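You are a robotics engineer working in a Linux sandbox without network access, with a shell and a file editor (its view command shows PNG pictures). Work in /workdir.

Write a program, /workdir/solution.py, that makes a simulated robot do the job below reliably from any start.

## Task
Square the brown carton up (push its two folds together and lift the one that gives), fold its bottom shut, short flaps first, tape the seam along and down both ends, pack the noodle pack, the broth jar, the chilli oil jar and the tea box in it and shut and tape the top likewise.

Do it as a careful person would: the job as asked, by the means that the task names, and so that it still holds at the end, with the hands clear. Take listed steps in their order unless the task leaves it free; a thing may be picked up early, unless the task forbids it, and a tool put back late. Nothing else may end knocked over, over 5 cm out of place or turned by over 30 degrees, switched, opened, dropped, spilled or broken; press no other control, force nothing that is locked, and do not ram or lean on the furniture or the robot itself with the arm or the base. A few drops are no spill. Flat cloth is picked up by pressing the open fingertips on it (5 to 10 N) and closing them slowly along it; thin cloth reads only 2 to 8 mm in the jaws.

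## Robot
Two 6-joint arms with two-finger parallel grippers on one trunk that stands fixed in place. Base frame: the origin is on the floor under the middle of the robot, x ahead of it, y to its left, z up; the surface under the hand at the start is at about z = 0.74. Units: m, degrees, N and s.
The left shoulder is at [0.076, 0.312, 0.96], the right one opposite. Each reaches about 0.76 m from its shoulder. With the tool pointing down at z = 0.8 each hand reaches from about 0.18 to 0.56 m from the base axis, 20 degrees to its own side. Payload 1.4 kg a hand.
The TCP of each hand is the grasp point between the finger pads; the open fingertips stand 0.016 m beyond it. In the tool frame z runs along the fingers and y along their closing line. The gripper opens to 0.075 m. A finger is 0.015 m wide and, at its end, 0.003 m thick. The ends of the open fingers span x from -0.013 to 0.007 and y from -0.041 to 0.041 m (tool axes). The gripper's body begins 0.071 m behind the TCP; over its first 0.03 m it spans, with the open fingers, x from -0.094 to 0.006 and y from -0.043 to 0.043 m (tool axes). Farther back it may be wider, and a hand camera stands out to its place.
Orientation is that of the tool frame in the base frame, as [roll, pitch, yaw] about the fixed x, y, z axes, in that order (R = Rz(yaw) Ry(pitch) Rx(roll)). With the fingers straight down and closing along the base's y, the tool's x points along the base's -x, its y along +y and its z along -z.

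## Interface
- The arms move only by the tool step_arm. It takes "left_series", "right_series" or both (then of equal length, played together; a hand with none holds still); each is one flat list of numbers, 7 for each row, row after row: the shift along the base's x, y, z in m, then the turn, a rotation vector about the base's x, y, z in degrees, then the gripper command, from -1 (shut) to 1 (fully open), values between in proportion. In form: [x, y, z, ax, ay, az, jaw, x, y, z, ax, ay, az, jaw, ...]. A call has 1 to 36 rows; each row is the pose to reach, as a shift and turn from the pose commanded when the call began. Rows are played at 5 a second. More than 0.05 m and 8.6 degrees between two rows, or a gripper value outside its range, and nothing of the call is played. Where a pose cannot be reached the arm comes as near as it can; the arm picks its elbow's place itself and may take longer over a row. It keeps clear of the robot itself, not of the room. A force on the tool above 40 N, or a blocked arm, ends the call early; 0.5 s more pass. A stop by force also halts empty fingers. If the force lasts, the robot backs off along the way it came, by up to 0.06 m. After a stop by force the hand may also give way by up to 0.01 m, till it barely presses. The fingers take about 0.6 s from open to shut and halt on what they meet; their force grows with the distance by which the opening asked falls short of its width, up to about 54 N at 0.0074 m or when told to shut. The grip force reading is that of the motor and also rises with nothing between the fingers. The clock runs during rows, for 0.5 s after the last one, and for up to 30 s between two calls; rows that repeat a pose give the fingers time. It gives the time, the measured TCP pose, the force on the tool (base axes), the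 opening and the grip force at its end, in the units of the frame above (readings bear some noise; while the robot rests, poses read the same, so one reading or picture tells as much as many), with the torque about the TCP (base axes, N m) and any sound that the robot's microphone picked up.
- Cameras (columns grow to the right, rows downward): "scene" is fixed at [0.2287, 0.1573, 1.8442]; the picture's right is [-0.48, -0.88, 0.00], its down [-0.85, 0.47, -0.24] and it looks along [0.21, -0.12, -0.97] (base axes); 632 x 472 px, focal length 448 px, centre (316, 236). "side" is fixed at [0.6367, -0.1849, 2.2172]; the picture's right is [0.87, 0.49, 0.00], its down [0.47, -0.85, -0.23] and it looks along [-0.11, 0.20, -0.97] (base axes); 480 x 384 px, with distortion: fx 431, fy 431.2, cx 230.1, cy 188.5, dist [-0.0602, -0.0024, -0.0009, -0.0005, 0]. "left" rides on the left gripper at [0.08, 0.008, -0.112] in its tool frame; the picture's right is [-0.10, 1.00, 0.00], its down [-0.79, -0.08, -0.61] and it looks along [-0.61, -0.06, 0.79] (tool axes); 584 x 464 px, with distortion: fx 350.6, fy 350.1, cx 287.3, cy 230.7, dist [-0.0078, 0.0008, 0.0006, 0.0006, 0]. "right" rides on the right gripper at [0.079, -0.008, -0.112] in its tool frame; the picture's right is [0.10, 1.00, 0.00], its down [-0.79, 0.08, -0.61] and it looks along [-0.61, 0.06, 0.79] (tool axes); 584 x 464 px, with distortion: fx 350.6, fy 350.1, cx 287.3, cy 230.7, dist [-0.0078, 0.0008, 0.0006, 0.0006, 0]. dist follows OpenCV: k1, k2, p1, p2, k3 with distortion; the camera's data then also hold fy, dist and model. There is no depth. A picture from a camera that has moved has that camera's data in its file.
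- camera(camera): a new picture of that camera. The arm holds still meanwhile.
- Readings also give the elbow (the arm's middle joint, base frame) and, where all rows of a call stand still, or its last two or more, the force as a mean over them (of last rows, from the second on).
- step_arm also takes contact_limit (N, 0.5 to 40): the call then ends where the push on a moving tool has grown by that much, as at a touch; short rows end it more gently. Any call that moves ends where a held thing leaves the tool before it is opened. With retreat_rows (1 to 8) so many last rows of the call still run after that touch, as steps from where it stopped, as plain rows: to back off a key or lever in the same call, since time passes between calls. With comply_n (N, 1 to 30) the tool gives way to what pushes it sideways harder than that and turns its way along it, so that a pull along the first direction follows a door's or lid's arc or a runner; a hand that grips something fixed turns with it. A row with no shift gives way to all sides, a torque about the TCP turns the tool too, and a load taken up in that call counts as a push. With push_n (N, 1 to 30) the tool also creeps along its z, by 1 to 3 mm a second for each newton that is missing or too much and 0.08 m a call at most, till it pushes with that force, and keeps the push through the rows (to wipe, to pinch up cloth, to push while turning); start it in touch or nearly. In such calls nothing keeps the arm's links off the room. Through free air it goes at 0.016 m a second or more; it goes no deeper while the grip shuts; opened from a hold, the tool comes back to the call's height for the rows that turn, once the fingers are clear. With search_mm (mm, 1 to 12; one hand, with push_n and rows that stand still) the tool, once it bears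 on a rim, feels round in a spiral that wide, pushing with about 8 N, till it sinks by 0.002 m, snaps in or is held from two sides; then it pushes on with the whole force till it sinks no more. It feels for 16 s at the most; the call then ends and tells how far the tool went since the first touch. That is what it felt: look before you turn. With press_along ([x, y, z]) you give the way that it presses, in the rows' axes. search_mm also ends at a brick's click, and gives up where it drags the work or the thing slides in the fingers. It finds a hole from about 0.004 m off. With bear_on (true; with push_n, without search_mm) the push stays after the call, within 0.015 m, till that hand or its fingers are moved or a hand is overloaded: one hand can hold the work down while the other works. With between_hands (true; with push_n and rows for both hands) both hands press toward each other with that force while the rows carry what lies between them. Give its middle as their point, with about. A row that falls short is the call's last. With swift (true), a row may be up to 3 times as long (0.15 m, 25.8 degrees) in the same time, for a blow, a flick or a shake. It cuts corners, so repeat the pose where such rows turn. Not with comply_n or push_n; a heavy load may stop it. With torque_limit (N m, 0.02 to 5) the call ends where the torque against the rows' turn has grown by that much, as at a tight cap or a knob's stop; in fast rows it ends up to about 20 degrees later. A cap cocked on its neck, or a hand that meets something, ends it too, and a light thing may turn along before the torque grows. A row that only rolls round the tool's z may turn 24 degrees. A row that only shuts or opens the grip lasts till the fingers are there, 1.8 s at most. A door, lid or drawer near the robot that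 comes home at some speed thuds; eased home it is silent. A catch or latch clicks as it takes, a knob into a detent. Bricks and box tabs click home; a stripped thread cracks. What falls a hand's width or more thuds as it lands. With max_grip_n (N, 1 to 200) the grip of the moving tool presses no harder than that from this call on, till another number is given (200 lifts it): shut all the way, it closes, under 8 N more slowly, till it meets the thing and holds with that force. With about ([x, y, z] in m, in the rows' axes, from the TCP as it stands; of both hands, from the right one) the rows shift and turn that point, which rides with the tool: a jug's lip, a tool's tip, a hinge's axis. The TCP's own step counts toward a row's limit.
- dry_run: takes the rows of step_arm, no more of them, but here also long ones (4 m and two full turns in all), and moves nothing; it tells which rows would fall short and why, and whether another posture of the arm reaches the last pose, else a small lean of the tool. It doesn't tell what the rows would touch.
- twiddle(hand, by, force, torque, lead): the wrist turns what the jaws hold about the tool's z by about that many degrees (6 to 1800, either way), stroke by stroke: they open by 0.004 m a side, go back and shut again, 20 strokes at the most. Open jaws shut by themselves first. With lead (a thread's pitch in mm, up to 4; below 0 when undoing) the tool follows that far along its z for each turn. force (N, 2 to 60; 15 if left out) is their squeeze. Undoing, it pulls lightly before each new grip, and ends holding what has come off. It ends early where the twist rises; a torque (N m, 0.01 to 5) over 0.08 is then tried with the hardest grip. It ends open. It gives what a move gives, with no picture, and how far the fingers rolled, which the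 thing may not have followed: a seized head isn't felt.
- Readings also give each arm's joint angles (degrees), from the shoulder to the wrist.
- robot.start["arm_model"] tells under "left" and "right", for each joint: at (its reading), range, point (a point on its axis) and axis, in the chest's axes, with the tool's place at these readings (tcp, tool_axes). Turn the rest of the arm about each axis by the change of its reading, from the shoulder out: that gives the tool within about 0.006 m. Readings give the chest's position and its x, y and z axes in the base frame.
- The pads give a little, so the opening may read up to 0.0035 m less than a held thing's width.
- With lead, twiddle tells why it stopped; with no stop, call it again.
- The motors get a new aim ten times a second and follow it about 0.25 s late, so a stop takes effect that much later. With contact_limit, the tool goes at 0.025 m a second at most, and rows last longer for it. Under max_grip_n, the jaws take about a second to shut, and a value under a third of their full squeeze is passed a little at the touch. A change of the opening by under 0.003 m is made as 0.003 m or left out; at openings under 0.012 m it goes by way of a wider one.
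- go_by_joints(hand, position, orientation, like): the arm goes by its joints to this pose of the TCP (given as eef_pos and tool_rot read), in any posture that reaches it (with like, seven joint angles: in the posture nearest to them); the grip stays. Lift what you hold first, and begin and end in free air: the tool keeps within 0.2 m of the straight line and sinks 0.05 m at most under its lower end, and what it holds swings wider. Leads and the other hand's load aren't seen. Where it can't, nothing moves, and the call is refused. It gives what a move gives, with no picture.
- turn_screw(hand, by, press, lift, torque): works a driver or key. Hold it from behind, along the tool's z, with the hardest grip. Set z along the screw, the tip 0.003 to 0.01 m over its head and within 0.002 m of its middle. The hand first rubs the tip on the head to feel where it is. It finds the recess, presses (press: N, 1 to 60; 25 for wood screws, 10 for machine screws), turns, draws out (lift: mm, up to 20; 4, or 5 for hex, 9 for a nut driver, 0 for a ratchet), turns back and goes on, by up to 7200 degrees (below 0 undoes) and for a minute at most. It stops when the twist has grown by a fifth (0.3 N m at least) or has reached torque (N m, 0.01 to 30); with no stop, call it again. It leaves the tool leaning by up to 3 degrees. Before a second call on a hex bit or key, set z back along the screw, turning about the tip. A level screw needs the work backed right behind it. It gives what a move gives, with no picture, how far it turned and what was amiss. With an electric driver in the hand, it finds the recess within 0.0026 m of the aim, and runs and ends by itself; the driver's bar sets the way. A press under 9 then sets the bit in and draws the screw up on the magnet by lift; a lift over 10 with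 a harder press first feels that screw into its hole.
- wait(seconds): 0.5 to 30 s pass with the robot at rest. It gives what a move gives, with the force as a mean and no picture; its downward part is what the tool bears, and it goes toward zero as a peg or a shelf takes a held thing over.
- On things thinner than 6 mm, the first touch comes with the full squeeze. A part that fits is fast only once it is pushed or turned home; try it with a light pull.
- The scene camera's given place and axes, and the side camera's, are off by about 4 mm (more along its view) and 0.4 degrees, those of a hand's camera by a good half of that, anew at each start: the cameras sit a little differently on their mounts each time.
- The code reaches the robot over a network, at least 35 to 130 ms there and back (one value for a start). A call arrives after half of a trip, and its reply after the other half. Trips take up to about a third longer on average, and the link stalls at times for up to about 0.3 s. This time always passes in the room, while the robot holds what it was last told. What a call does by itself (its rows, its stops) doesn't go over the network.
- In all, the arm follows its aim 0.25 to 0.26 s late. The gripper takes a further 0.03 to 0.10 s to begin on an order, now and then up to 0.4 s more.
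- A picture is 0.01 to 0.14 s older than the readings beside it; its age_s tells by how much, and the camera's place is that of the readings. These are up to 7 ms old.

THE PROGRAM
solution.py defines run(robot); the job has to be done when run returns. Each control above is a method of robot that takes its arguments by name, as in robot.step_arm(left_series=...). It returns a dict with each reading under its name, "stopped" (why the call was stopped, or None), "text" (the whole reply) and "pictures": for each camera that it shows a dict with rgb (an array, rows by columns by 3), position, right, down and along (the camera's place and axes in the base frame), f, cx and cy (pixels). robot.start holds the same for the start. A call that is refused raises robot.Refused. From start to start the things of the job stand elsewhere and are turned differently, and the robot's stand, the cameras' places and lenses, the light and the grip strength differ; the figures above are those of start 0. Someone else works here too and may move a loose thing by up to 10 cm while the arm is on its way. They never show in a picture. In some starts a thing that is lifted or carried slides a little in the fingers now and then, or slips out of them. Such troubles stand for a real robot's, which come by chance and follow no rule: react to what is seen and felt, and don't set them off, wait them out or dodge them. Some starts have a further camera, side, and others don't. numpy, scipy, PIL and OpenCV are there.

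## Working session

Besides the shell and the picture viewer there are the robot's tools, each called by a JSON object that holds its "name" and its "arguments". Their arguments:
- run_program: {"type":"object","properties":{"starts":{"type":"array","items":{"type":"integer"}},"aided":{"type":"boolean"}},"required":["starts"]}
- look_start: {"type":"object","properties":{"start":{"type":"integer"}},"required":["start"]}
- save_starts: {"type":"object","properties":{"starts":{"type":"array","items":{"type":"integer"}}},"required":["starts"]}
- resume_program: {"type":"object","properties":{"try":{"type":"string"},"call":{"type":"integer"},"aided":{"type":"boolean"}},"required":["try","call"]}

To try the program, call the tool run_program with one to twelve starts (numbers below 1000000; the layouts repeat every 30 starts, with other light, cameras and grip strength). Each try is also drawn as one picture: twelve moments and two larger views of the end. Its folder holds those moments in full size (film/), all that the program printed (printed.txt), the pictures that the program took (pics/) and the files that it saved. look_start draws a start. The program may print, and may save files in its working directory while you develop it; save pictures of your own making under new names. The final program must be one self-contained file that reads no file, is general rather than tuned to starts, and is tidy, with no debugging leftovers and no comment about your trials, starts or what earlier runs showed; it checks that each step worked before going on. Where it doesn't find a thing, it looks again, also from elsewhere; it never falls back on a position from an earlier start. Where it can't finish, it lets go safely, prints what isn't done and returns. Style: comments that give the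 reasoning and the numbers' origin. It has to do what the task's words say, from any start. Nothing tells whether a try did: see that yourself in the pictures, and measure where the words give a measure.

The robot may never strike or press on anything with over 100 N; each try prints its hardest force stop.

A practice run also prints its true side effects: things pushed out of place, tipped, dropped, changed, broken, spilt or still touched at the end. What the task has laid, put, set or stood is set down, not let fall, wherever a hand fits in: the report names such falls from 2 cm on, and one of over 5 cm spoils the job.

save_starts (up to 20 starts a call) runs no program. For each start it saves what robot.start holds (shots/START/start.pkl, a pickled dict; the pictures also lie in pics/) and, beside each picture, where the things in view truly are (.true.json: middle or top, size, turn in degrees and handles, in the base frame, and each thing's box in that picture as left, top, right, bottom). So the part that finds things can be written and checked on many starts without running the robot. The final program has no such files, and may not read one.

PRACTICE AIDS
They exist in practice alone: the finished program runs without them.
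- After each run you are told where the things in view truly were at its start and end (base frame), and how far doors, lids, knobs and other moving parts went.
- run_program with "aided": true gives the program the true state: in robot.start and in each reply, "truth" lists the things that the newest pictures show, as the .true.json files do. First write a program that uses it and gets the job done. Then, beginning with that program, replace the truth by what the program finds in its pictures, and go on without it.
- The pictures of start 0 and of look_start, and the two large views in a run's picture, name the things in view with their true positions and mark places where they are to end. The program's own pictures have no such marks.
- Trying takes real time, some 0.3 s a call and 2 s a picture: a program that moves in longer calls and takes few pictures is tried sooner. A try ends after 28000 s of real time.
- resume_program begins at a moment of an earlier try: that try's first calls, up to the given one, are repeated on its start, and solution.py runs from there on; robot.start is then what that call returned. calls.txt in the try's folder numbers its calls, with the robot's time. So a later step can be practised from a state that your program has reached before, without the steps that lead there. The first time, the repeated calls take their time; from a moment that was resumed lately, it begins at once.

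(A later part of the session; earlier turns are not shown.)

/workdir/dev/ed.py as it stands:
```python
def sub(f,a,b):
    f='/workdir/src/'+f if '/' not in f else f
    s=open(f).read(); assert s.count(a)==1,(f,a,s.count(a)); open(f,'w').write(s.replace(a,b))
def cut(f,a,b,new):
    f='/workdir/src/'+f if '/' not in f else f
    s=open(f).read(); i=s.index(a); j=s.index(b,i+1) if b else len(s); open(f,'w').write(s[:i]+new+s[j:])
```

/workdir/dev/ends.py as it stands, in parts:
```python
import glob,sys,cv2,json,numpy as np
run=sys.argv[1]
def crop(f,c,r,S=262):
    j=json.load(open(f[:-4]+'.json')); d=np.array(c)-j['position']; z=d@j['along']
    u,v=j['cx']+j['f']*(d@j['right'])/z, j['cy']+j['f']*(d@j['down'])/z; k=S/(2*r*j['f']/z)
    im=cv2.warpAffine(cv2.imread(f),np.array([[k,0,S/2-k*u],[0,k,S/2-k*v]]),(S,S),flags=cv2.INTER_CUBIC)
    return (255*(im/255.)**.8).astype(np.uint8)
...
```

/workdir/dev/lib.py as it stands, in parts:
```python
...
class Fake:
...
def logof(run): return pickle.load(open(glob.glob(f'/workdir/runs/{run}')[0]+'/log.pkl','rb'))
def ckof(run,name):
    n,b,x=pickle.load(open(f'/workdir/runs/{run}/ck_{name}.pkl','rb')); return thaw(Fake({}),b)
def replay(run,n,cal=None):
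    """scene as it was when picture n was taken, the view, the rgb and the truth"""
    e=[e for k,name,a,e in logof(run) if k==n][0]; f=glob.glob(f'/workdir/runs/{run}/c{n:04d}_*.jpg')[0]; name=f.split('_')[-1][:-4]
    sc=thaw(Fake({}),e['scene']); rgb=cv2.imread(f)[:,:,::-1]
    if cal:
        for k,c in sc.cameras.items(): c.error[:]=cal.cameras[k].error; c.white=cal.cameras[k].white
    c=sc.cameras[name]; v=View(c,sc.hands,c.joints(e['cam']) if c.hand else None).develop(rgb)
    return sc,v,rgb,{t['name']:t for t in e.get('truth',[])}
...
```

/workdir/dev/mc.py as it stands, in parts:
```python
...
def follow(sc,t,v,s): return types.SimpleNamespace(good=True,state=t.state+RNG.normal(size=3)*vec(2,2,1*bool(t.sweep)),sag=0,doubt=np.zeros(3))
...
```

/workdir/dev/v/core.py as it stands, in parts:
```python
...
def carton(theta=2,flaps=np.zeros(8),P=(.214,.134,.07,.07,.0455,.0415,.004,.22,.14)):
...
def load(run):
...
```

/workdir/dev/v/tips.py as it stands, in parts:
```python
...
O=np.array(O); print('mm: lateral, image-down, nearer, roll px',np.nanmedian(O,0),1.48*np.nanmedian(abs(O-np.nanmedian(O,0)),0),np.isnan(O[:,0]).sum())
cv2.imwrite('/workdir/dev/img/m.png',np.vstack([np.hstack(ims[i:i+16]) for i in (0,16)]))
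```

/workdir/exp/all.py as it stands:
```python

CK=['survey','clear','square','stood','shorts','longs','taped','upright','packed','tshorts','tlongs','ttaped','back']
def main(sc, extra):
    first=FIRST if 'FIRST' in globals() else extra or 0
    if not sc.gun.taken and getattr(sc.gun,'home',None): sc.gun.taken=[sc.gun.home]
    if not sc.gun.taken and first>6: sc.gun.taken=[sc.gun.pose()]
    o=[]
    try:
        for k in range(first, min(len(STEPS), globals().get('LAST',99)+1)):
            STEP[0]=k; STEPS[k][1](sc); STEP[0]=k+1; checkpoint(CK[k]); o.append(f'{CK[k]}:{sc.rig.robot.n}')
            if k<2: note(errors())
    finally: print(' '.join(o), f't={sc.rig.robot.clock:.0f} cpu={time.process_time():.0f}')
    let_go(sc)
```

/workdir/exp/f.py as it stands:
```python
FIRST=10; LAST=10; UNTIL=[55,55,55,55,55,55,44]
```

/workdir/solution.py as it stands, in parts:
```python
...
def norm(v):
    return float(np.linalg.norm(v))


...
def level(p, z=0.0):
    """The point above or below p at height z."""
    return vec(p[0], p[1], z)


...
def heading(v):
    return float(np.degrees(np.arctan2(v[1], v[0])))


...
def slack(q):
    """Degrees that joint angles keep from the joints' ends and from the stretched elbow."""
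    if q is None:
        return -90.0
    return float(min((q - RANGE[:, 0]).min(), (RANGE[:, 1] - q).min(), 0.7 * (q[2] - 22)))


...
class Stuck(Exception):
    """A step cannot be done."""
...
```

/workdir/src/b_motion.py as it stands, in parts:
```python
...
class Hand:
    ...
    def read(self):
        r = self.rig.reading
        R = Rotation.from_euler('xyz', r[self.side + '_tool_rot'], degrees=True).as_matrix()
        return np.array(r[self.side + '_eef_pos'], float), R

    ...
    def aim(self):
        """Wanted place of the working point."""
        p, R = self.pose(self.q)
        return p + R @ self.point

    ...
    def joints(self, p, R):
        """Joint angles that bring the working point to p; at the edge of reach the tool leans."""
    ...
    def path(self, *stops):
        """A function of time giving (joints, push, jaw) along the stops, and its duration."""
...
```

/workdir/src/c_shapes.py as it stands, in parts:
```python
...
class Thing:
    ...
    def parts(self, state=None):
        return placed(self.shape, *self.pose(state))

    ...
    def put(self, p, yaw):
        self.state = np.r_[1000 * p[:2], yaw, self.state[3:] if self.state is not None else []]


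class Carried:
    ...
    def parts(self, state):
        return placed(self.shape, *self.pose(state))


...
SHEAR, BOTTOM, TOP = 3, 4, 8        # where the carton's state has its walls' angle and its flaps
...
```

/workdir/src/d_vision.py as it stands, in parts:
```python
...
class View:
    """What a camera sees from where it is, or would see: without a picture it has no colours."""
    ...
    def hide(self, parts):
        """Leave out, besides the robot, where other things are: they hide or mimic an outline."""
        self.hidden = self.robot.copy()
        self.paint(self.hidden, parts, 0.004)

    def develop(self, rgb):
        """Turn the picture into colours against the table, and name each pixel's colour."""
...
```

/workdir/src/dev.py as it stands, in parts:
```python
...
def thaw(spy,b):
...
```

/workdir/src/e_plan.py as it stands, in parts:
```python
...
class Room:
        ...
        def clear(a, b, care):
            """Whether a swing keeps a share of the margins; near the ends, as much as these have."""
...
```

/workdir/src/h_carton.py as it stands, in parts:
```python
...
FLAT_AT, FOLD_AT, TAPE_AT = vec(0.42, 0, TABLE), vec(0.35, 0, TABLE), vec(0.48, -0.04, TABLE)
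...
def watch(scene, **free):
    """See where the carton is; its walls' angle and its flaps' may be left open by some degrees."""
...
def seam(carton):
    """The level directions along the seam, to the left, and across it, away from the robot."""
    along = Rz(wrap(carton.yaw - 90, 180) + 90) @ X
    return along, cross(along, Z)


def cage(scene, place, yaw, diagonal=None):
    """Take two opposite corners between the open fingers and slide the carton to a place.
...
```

View /workdir/dev/img/ends_109.png

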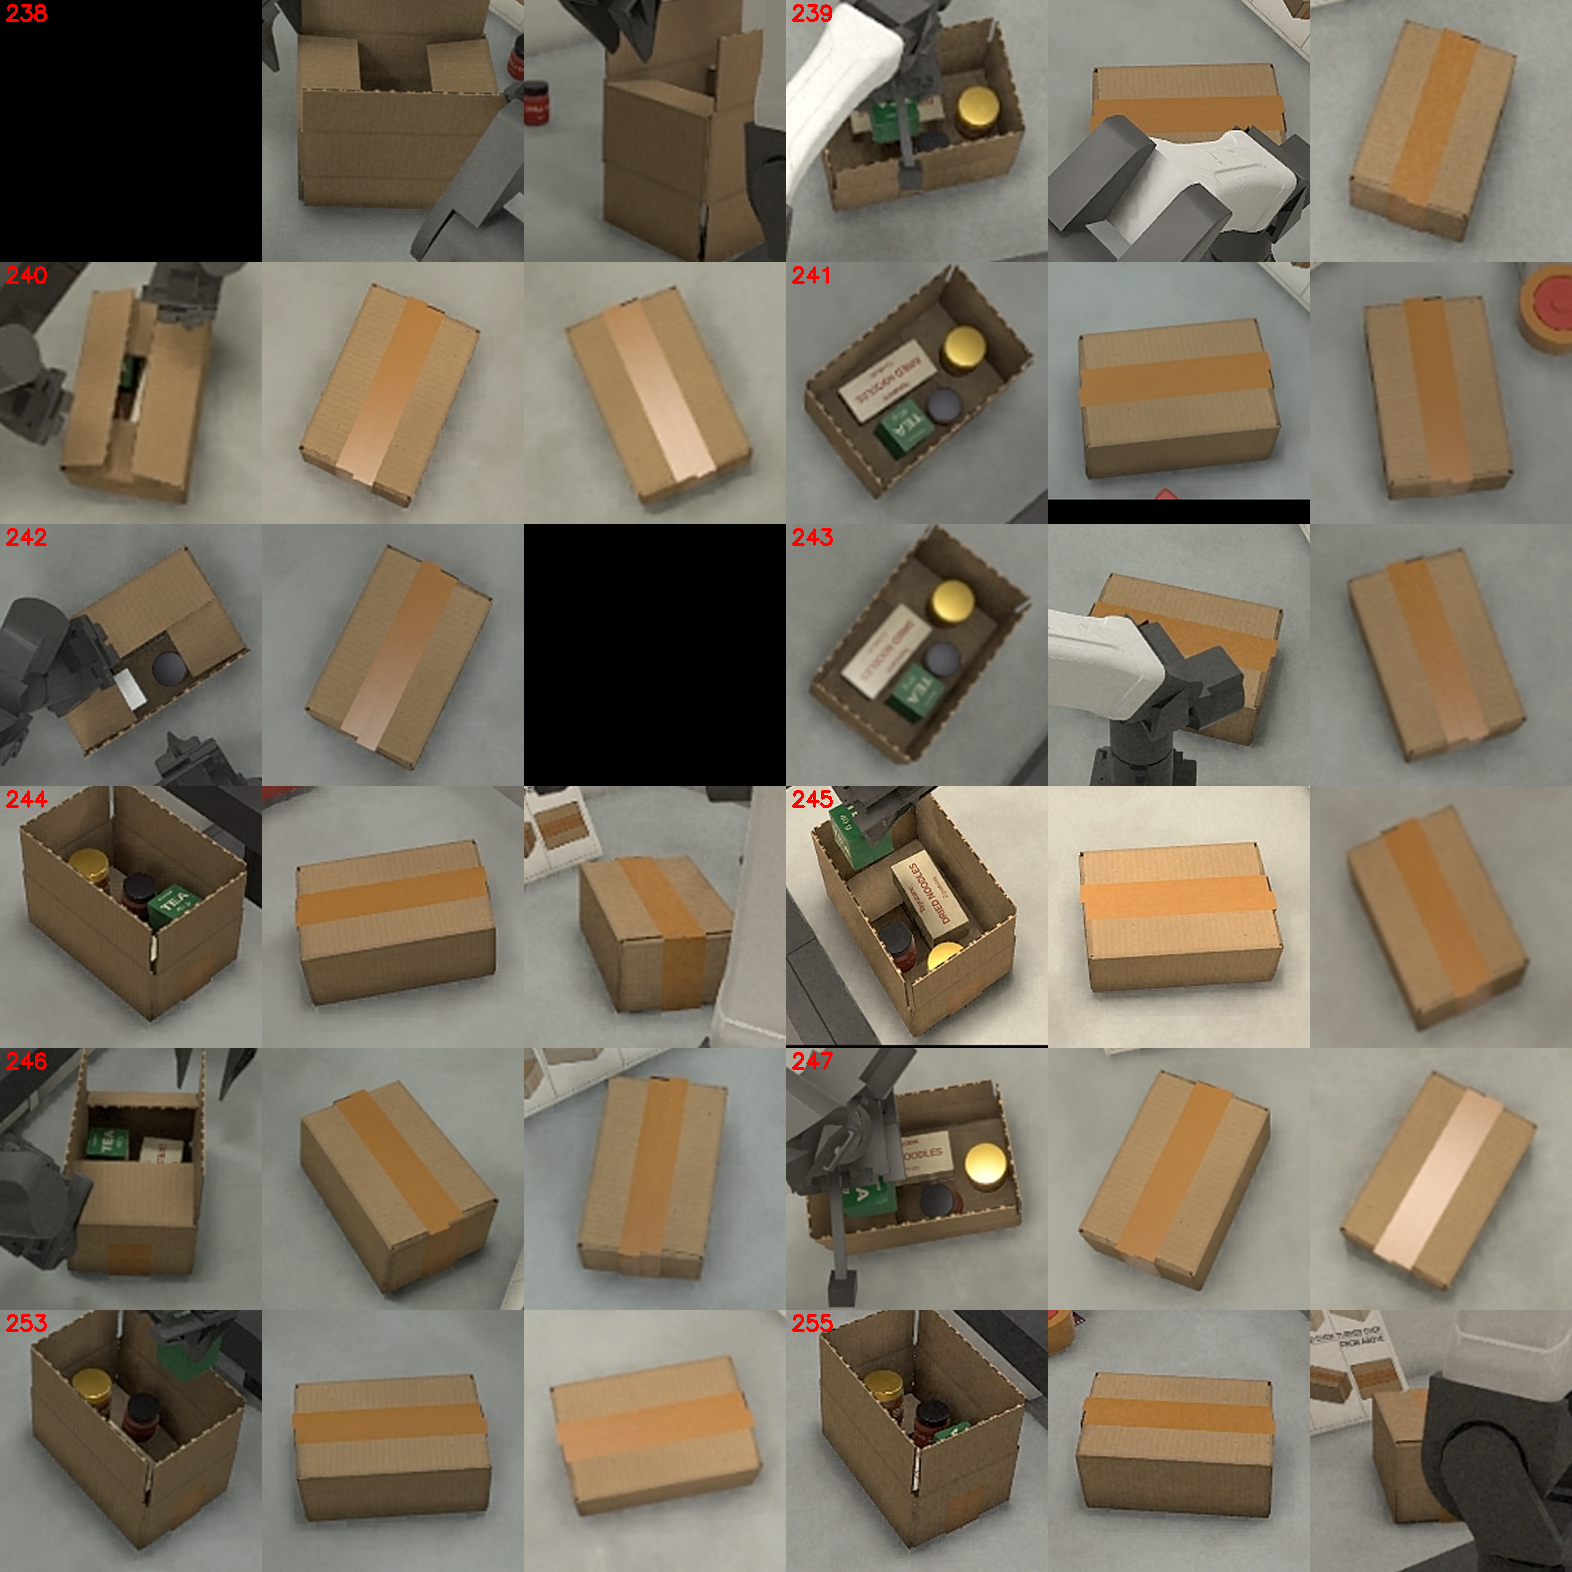

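View /workdir/runs/109_start238/film.png

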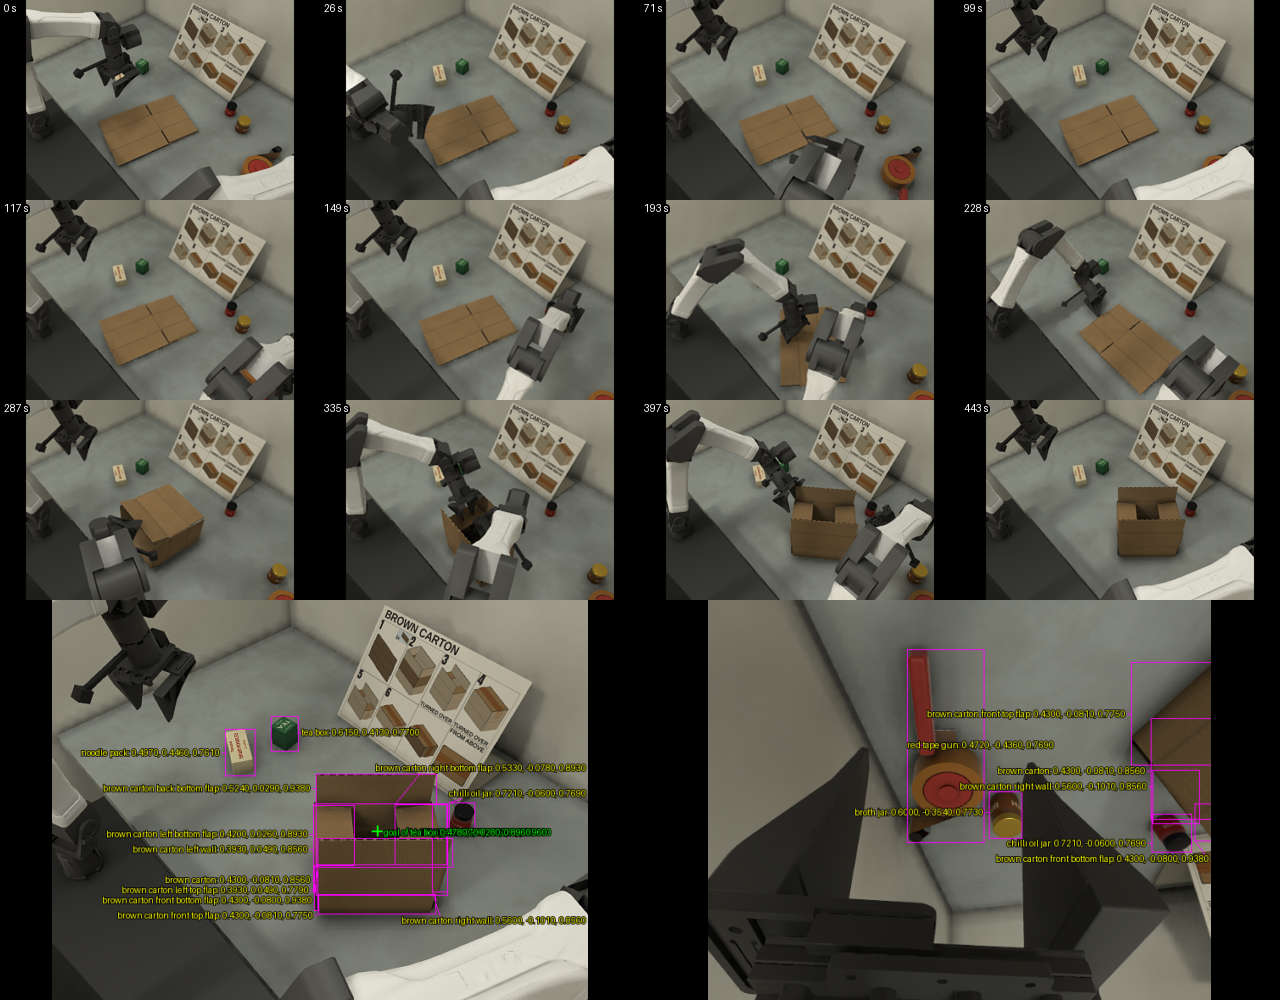

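```bash
cd /workdir && sed -n '165,217p' runs/109_start238/calls.txt | awk '{printf "%s:%s%s ", $1,$2,substr($4,1,1)}'; echo; ls runs/109_start238/pics | grep png | tail -22 | tr '\n' ' '; cat > /tmp/s.py <<'E'
exec(open('/workdir/dev/ends.py').read().split('rows=[]')[0].replace('run=sys.argv[1]',''))
fs=sorted([f for f in glob.glob('/workdir/runs/109_start238/pics/*.png') if 'scene' in f or 'side' in f],key=num)[-12:]
ims=[]
for f in fs:
    im=crop(f,(.47,-.03,.85),.25,330); cv2.putText(im,f.split('/')[-1],(5,20),0,.6,(0,0,255),2); ims.append(im)
cv2.imwrite('/workdir/dev/img/m.png',np.vstack([np.hstack(ims[i:i+4]) for i in range(0,12,4)]))
E
python3 /tmp/s.py; sed -n '/^def fold_longs/,$p' src/i_fold.py; echo "FIRST=0; LAST=5" > exp/f.py; ./mk all.py,f.py
```

```text
165:342.2s 166:352.8w 167:356.4s 168:356.5c 169:356.6c 170:357.4c 171:357.6c 172:363.4s 173:364.6s 174:367.2s 175:372.1s 176:373.5s 177:374.9s 178:376.3s 179:378.6s 180:378.7c 181:378.8c 182:380.4s 183:381.6s 184:382.8s 185:385.4s 186:387.6s 187:389.5s 188:390.9s 189:392.3s 190:394.7s 191:396.5s 192:396.6c 193:396.7c 194:399.4s 195:400.6s 196:403.2s 197:405.9s 198:407.3s 199:408.6s 200:410.1s 201:411.8s 202:413.8s 203:413.9c 204:414.0c 205:416.4s 206:417.6s 207:418.9s 208:420.1s 209:422.7s 210:424.4s 211:425.8s 212:427.2s 213:428.6s 214:431.1s 215:433.0s 216:437.7s 217:442.9s 
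107_side.png 108_scene.png 119_side.png 120_scene.png 132_scene.png 133_side.png 155_scene.png 156_side.png 164_side.png 165_scene.png 176_scene.png 177_left.png 198_scene.png 199_side.png 200_scene.png 201_side.png 211_scene.png 212_left.png 223_scene.png 224_left.png 234_scene.png 235_left.png def fold_longs(scene):
    """Fold the long flaps. Let go after 8 s, they stay about half shut."""
    carton = scene.carton
    for _ in range(5):
        locking = carton.posture == 'upright' and Lid(carton).angles(seam(carton)[1])[0] < 35
        bring(scene, *((FOLD_AT + 0.012 * X, 115) if locking else (TAPE_AT, TAPE_YAW)))
        lid, done = Lid(carton), False
        with contextlib.suppress(Stuck):    # the carton may slide or turn out of the hands' reach
            done = (lock_shorts if locking else push_longs)(scene, lid) and push_near(scene, lid)
        scene.rig.wait(8)
        note(cstate())
        scene.rig.go({h: [To(h.at + 0.04 * Z + 0.015 * h.sign * lid.across, push=0 * Z, time=1.5),
                          To(h.at + 0.07 * Z + 0.05 * h.sign * lid.across)] for h in scene.hands})
        lid = Lid(carton)
        for out in (lid.across, -lid.across):
            lid.expect(min(lid.angles(out)[0], 50), out)
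        if min(lid.look(scene, lid.across, done)) > 30 and done:
            return
    raise Stuck('the long flaps do not stay folded')


TRACE=[]
```

View /workdir/dev/img/m.png

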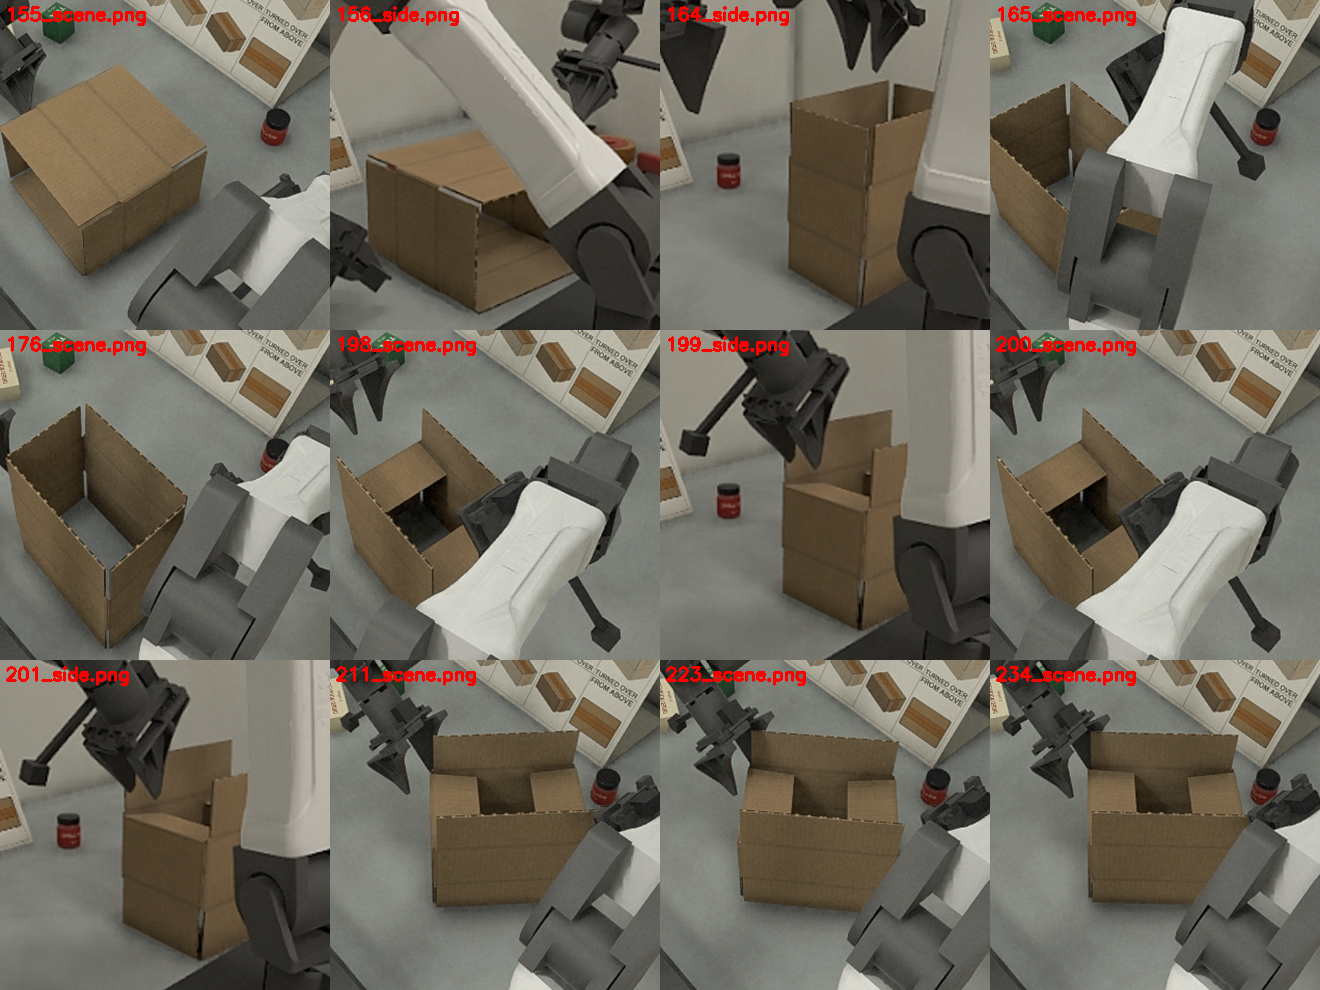

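{"name": "run_program", "arguments": {"starts": [238], "aided": true}}

```text
start 238: the program ran to its end; ended at 464 s after 237 calls; force stops 0; side effects: none; picture: runs/110_start238/film.png
truly, at the start (base frame, m): noodle pack middle [0.497, 0.446, 0.761], turned 63.0 degrees; brown carton inside top [0.484, 0.146, 0.813], turned 165.0 degrees; broth jar middle [0.688, -0.145, 0.773], turned -163.0 degrees; chilli oil jar middle [0.721, -0.06, 0.769], turned 75.0 degrees; tea box middle [0.615, 0.413, 0.77], turned -171.0 degrees; brown carton back bottom flap middle [0.361, 0.223, 0.751], turned to 0.0 degrees (shut 90.0, open 0.0); brown carton back wall middle [0.339, 0.145, 0.751], turned to 178.0 degrees (shut 90.0, open 0.0); brown carton back top flap middle [0.317, 0.066, 0.751], turned to 0.0 degrees (shut 90.0, open 0.0); brown carton front bottom flap middle [0.496, 0.186, 0.742], turned to 0.0 degrees (shut 90.0, open 0.0); brown carton left bottom flap middle [0.533, 0.172, 0.748], turned to 0.0 degrees (shut 90.0, open 0.0); brown carton left wall middle [0.513, 0.097, 0.748], turned to 2.0 degrees (shut 90.0, open 0.0); brown carton front top flap middle [0.452, 0.029, 0.742], turned to 0.0 degrees (shut 90.0, open 0.0); red tape gun middle [0.529, -0.328, 0.769], turned 28.0 degrees; brown carton left top flap middle [0.492, 0.022, 0.748], turned to 0.0 degrees (shut 90.0, open 0.0)
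truly, at the end (base frame, m): brown carton middle [0.438, -0.11, 0.856], turned -30.0 degrees; noodle pack middle [0.497, 0.446, 0.761], turned 63.0 degrees; broth jar middle [0.6, -0.353, 0.773], turned 177.0 degrees; chilli oil jar middle [0.721, -0.06, 0.769], turned 75.0 degrees; tea box middle [0.615, 0.413, 0.77], turned -171.0 degrees; red tape gun middle [0.471, -0.434, 0.769], turned -12.0 degrees; brown carton front bottom flap middle [0.453, -0.085, 0.924], turned to 53.0 degrees (shut 90.0, open 0.0); brown carton front top flap middle [0.439, -0.108, 0.775], turned to 1.9 degrees (shut 90.0, open 0.0); brown carton right bottom flap middle [0.537, -0.086, 0.893], turned to 98.5 degrees (shut 90.0, open 0.0); brown carton left bottom flap middle [0.406, -0.006, 0.893], turned to 98.4 degrees (shut 90.0, open 0.0); brown carton right wall middle [0.568, -0.102, 0.856], turned to 92.6 degrees (shut 90.0, open 0.0); brown carton left wall middle [0.375, 0.01, 0.856], turned to 92.6 degrees (shut 90.0, open 0.0); brown carton back bottom flap middle [0.491, -0.007, 0.923], turned to 53.3 degrees (shut 90.0, open 0.0)
truly, parts that move: brown carton back bottom flap turns from 90 (shut) to 0 (open) degrees: 0 at the start, -16 to 90.9 on the way, 53.3 at the end; brown carton back wall turns from 90 (shut) to 0 (open) degrees: 178 at the start, 45 to 178 on the way, 87.4 at the end; brown carton back top flap turns from 90 (shut) to 0 (open) degrees: 0 at the start, -0.1 to 4.2 on the way, 0.6 at the end; brown carton front bottom flap turns from 90 (shut) to 0 (open) degrees: 0 at the start, 0 to 90.6 on the way, 53 at the end; brown carton left bottom flap turns from 90 (shut) to 0 (open) degrees: 0 at the start, 0 to 162.2 on the way, 98.4 at the end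; brown carton left wall turns from 90 (shut) to 0 (open) degrees: 2 at the start, 2 to 135 on the way, 92.6 at the end; brown carton front top flap turns from 90 (shut) to 0 (open) degrees: 0 at the start, 0 to 6.1 on the way, 1.9 at the end; brown carton left top flap turns from 90 (shut) to 0 (open) degrees: 0 at the start, 0 to 0.5 on the way, 0.5 at the end
survey:49 clear:77 square:131 stood:139 shorts:169 longs:235 t=455 cpu=24
```

```bash
cd /workdir && cp old/final_108.py solution.py; cat > /tmp/t5.py <<'E'
exec(open('/workdir/dev/lib.py').read())
L=logof('110_start238')
for k,name,a,e in L:
    if name=='camera' and 136<k<236:
        T={t['name']:t for t in e.get('truth',[])}; i=T.get('brown carton inside')
        sc=thaw(Fake({}),e['scene']); c=sc.carton
        print(k,a.get('camera'),'belief',c.state[:4].round(),'truth',i and (i['top'],i['yaw']))
sc=ckof('110_start238','survey')
for h in sc.hands: print(h.error.round(1))
E
python3 /tmp/t5.py; dev/lg 110_start238 169 215 left | cut -c1-150 | head -60
```

```text
138 side belief [350.   0. -90.  90.] truth ([0.344, 0.015, 0.896], -90.0)
139 scene belief [350.   0. -90.  90.] truth None
148 scene belief [350.   0. -90.  90.] truth ([0.352, -0.003, 0.896], -94.0)
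149 left belief [350.   0. -90.  90.] truth ([0.352, -0.003, 0.896], -94.0)
168 scene belief [353.  -2. -94.  90.] truth ([0.351, -0.001, 0.896], -95.0)
169 side belief [353.  -2. -94.  90.] truth ([0.351, -0.001, 0.896], -95.0)
170 scene belief [354.  -3. -95.  90.] truth ([0.351, -0.001, 0.896], -95.0)
171 side belief [354.  -3. -95.  90.] truth ([0.351, -0.001, 0.896], -95.0)
183 scene belief [480. -40. -28.  90.] truth ([0.483, -0.035, 0.896], -37.0)
184 left belief [480. -40. -28.  90.] truth ([0.483, -0.035, 0.896], -37.0)
192 scene belief [480. -40. -28.  90.] truth ([0.48, -0.038, 0.896], -31.0)
193 right belief [480. -40. -28.  90.] truth ([0.48, -0.038, 0.896], -31.0)
221 scene belief [484. -44. -32.  90.] truth None
222 side belief [484. -44. -32.  90.] truth ([0.474, -0.044, 0.896], -30.0)
234 side belief [479. -50. -30.  90.] truth None
235 scene belief [479. -50. -30.  90.] truth None
[ -0.3  -0.4   0.3  -2.   -1.7  -2.2 -10.8  -2.6   0.5   0.4  -0.9   0.2  -3.1   1.6   5.9  -0.2   0.1  -0.    0.3]
[-0.6  1.1  0.3  3.5 -0.6 -2.2 14.1  1.3 -1.6 -0.5 -0.7 -0.3 -3.2  3.1  3.1 -0.3  0.1 -0.1 -0.2]
169 side
170 scene
171 side
172 step 17 [439 137 875] tilt 49 [  11   48   67   85   44 -111] F [-2  0  1] w55 
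173 step 3 [438 137 872] tilt 49 [  11   48   68   84   44 -111] F [ 1 -1  3] w55 
174 step 0 [438 137 872] tilt 49 [  11   48   68   84   44 -111] F [ 0 -1  3] w55 
175 step 0 [438 137 872] tilt 49 [  11   48   68   84   44 -111] F [ 0 -2  2] w55 
176 step 10 [410 114 868] tilt 50 [  14   43   77   78   43 -106] F [6 0 0] w55 
177 step 19 [440  77 871] tilt 47 [ 20  25 107  20  51 -47] F [-6  4  0] w55 
178 step 4 [438  76 871] tilt 47 [ 20  25 107  20  50 -48] F [-4  4  0] w56 
179 step 4 [437  75 871] tilt 47 [ 20  25 107  20  50 -48] F [-4  5  2] w56 
180 step 4 [436  75 871] tilt 47 [ 20  25 107  20  50 -48] F [-1  5  1] w56 
181 step 6 [425 111 885] tilt 47 [ 15  21 107  30  47 -55] F [ 0 -1  0] w56 stopped in row 6 (left hand): the held t
182 step 6 [425 111 885] tilt 47 [ 15  21 107  30  47 -55] F [ 4 -1 -1] w56 
183 scene
184 left
185 step 7 [438 112 865] tilt 47 [ 14  26 106  28  47 -56] F [-6  1  0] w56 
186 step 3 [441 109 868] tilt 47 [ 15  26 105  28  47 -56] F [-7  2  1] w56 
187 step 0 [441 109 868] tilt 47 [ 15  26 105  28  47 -56] F [-7  2  0] w56 
188 step 10 [448  80 872] tilt 48 [ 18  28 103  24  48 -51] F [-6  5  2] w56 
189 step 6 [435  72 874] tilt 49 [ 20  25 107  21  48 -49] F [ 6  1 -1] w56 
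190 step 4 [433  71 874] tilt 49 [ 20  24 108  20  48 -49] F [5 2 0] w56 
191 step 6 [423 108 889] tilt 47 [ 16  20 108  29  48 -54] F [ 6 -2  0] w56 
192 scene
193 right
194 step 16 [522  69 934] tilt 43 [16 41 66 44 56  5] F [-11   3  -1] w0 
195 step 3 [529  70 934] tilt 43 [16 42 65 44 56  6] F [-11   2  -3] w0 
196 step 3 [526  68 934] tilt 43 [16 42 65 44 56  6] F [ 8 -2  2] w0 
197 step 4 [507  42 927] tilt 42 [20 40 71 39 59  9] F [11 -2  1] w0 
198 step 0 [507  42 928] tilt 42 [20 39 71 39 60  9] F [11 -2  0] w0 
199 step 0 [507  42 928] tilt 42 [20 39 71 39 60  9] F [11 -2  1] w0 
200 step 4 [503  39 927] tilt 42 [20 39 72 39 60  9] F [12  1  1] w0 
201 step 4 [510  50 925] tilt 41 [19 39 72 39 61  9] F [9 4 0] w0 
202 step 2 [510  50 925] tilt 41 [19 39 72 39 61  9] F [13  4  3] w0 
203 step 2 [510  50 925] tilt 41 [19 39 72 39 61  9] F [13  5  0] w0 
204 step 2 [510  50 926] tilt 41 [19 39 72 39 61  9] F [10  6 -1] w0 
205 step 2 [506  44 926] tilt 41 [20 39 72 39 61  9] F [10  6 -1] w0 
206 step 3 [506  43 926] tilt 41 [20 39 72 39 61  9] F [ 6  5 -1] w0 
207 step 9 [514  51 956] tilt 43 [18 40 64 46 58  8] F [-10   2  -2] w0 
208 step 2 [514  51 956] tilt 43 [18 40 64 46 58  8] F [-10   1  -2] w0 
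209 step 4 [502  33 951] tilt 42 [22 36 70 41 62 10] F [13  2  3] w0 
210 step 3 [499  29 951] tilt 39 [24 34 73 39 69 10] F [14  3  4] w0 
211 step 2 [497  25 951] tilt 40 [25 34 74 38 70 10] F [12  4  4] w0 
212 step 2 [494  20 950] tilt 40 [26 33 75 37 70 10] F [10  7  6] w0 
213 step 2 [489  11 946] tilt 40 [27 33 76 35 71 10] F [10  5  5] w0 
214 step 3 [483   2 937] tilt 38 [30 32 78 33 77 10] F [10  3  7] w0 
215 step 3 [479  -3 927] tilt 37 [33 32 81 30 84  8] F [8 1 7] w0 
```

```bash
cd /workdir && cat > /tmp/t6.py <<'E'
exec(open('/workdir/dev/lib.py').read())
def note(*a): pass
D='/workdir/runs/109_start238/pics/'
for n in (211,223,234):
    sc,_,_,_=replay('110_start238',183); c=sc.carton; views=[]
    pj=json.load(open(f'{D}{n+1}_left.json')); q=sc.cameras['left'].joints(pj); sc.left.q=q
    for name,f,qq in (('scene',f'{D}{n}_scene.png',None),('left',f'{D}{n+1}_left.png',q)):
        v=View(sc.cameras[name],sc.hands,qq); v.hide(sc.parts()); v.develop(cv2.imread(f)[:,:,::-1]); v.hide(sc.parts(c)); views.append(v)
    sp=c.spread.copy(); sp[SHEAR:]=0
    for vs in (views,views[:1]):
        f=sc.follow(c,vs,sp); print(n,len(vs),f.state[:3].round(1),f.good,round(f.support,2))
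    print('left tip',sc.left.aim.round(3))
# reach of the cage for headings up to 164
sc,_,_,_=replay('110_start238',183); S=[]
def go(paths,**k):
    for h,stops in paths.items():
        f,T=h.path(*stops); qs=[f(t)[0] for t in np.linspace(0,T,6)]; h.q=qs[-1]; S.append((h.side[0],round(min(map(slack,qs)))))
sc.rig.go=go; sc.rig.insist=lambda:0; back_off=lambda *a:0
def reach(poses,**k):
    for h,p in poses.items(): h.q=h.joints(*p)
sc.reach=reach
for place,a,b in ((TAPE_AT,140,152),(TAPE_AT,140,162),(TAPE_AT,160,138),(FOLD_AT,100,78),(FOLD_AT,80,102),(FOLD_AT,105,127)):
    S.clear(); sc.carton.put(place,a-180); cage(sc,place,b); print(a,b,S)
E
python3 /tmp/t6.py
```

```text
211 2 [483.5 -39.  -39.9] True 0.92
211 1 [485.2 -35.1 -39.7] True 0.97
left tip [0.427 0.088 0.893]
223 2 [461.4 -25.8 -49.9] True 0.71
223 1 [461.4 -20.1 -47.5] True 0.91
left tip [0.423 0.09  0.892]
234 2 [481.2 -32.8 -41.8] True 0.65
234 1 [482.  -31.2 -42.4] True 0.88
left tip [0.429 0.083 0.888]
140 152 [('l', 44), ('r', 40), ('l', 46), ('r', 39)]
140 162 [('l', 44), ('r', 40), ('l', 46), ('r', 19)]
160 138 [('l', 46), ('r', 16), ('l', 46), ('r', 23)]
100 78 [('l', 16), ('r', 2), ('l', 21), ('r', 6)]
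80 102 [('l', 2), ('r', 13), ('l', 2), ('r', 17)]
105 127 [('l', 32), ('r', 33), ('l', 39), ('r', 36)]
```

```bash
cd /workdir && cat > /tmp/e.py <<'E'
exec(open('/workdir/dev/ed.py').read())
sub('h_carton.py','''    carton = scene.carton
    for tolerance in (leeway, 1, 1.3, 1.6):
        watch(scene)
        twist = yaw - heading(seam(carton)[0])
        if norm(level(carton.centre - place)) < 0.02 * tolerance and abs(twist) < 4.5 * tolerance:
            return
        cage(scene, place, yaw + np.clip(twist / 2, -2, 2))        # it trails the hands by 0 to 4 degrees
    raise Stuck('the carton cannot be brought into place')
''','''    carton, ahead = scene.carton, 0
    for pushes, tolerance in enumerate((leeway, 1, 1.3, 1.6, 1.6, 1.8, 2)):
        if pushes:
            cage(scene, place, yaw + ahead)
        watch(scene)
        twist = yaw - heading(seam(carton)[0])
        if norm(level(carton.centre - place)) < 0.02 * tolerance and abs(twist) < 4.5 * tolerance:
            return
        # It trails the hands by a few degrees. If it keeps falling short, they go on by half of that,
        # as far as the wrists have slack.
        ahead = np.clip(twist / 2, -2, 2) if pushes < 2 else np.clip(ahead + twist / 2, -12, 12)
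    raise Stuck('the carton cannot be brought into place')
''')
E
python3 /tmp/e.py && ./final && cp solution.py old/final_111.py && diff old/final_108.py solution.py
```

```text
2828 lines 125 widest
2122,2123c2122,2125
<     carton = scene.carton
<     for tolerance in (leeway, 1, 1.3, 1.6):
---
>     carton, ahead = scene.carton, 0
>     for pushes, tolerance in enumerate((leeway, 1, 1.3, 1.6, 1.6, 1.8, 2)):
>         if pushes:
>             cage(scene, place, yaw + ahead)
2128c2130,2132
<         cage(scene, place, yaw + np.clip(twist / 2, -2, 2))        # it trails the hands by 0 to 4 degrees
---
>         # It trails the hands by a few degrees. If it keeps falling short, they go on by half of that,
>         # as far as the wrists have slack.
>         ahead = np.clip(twist / 2, -2, 2) if pushes < 2 else np.clip(ahead + twist / 2, -12, 12)
```

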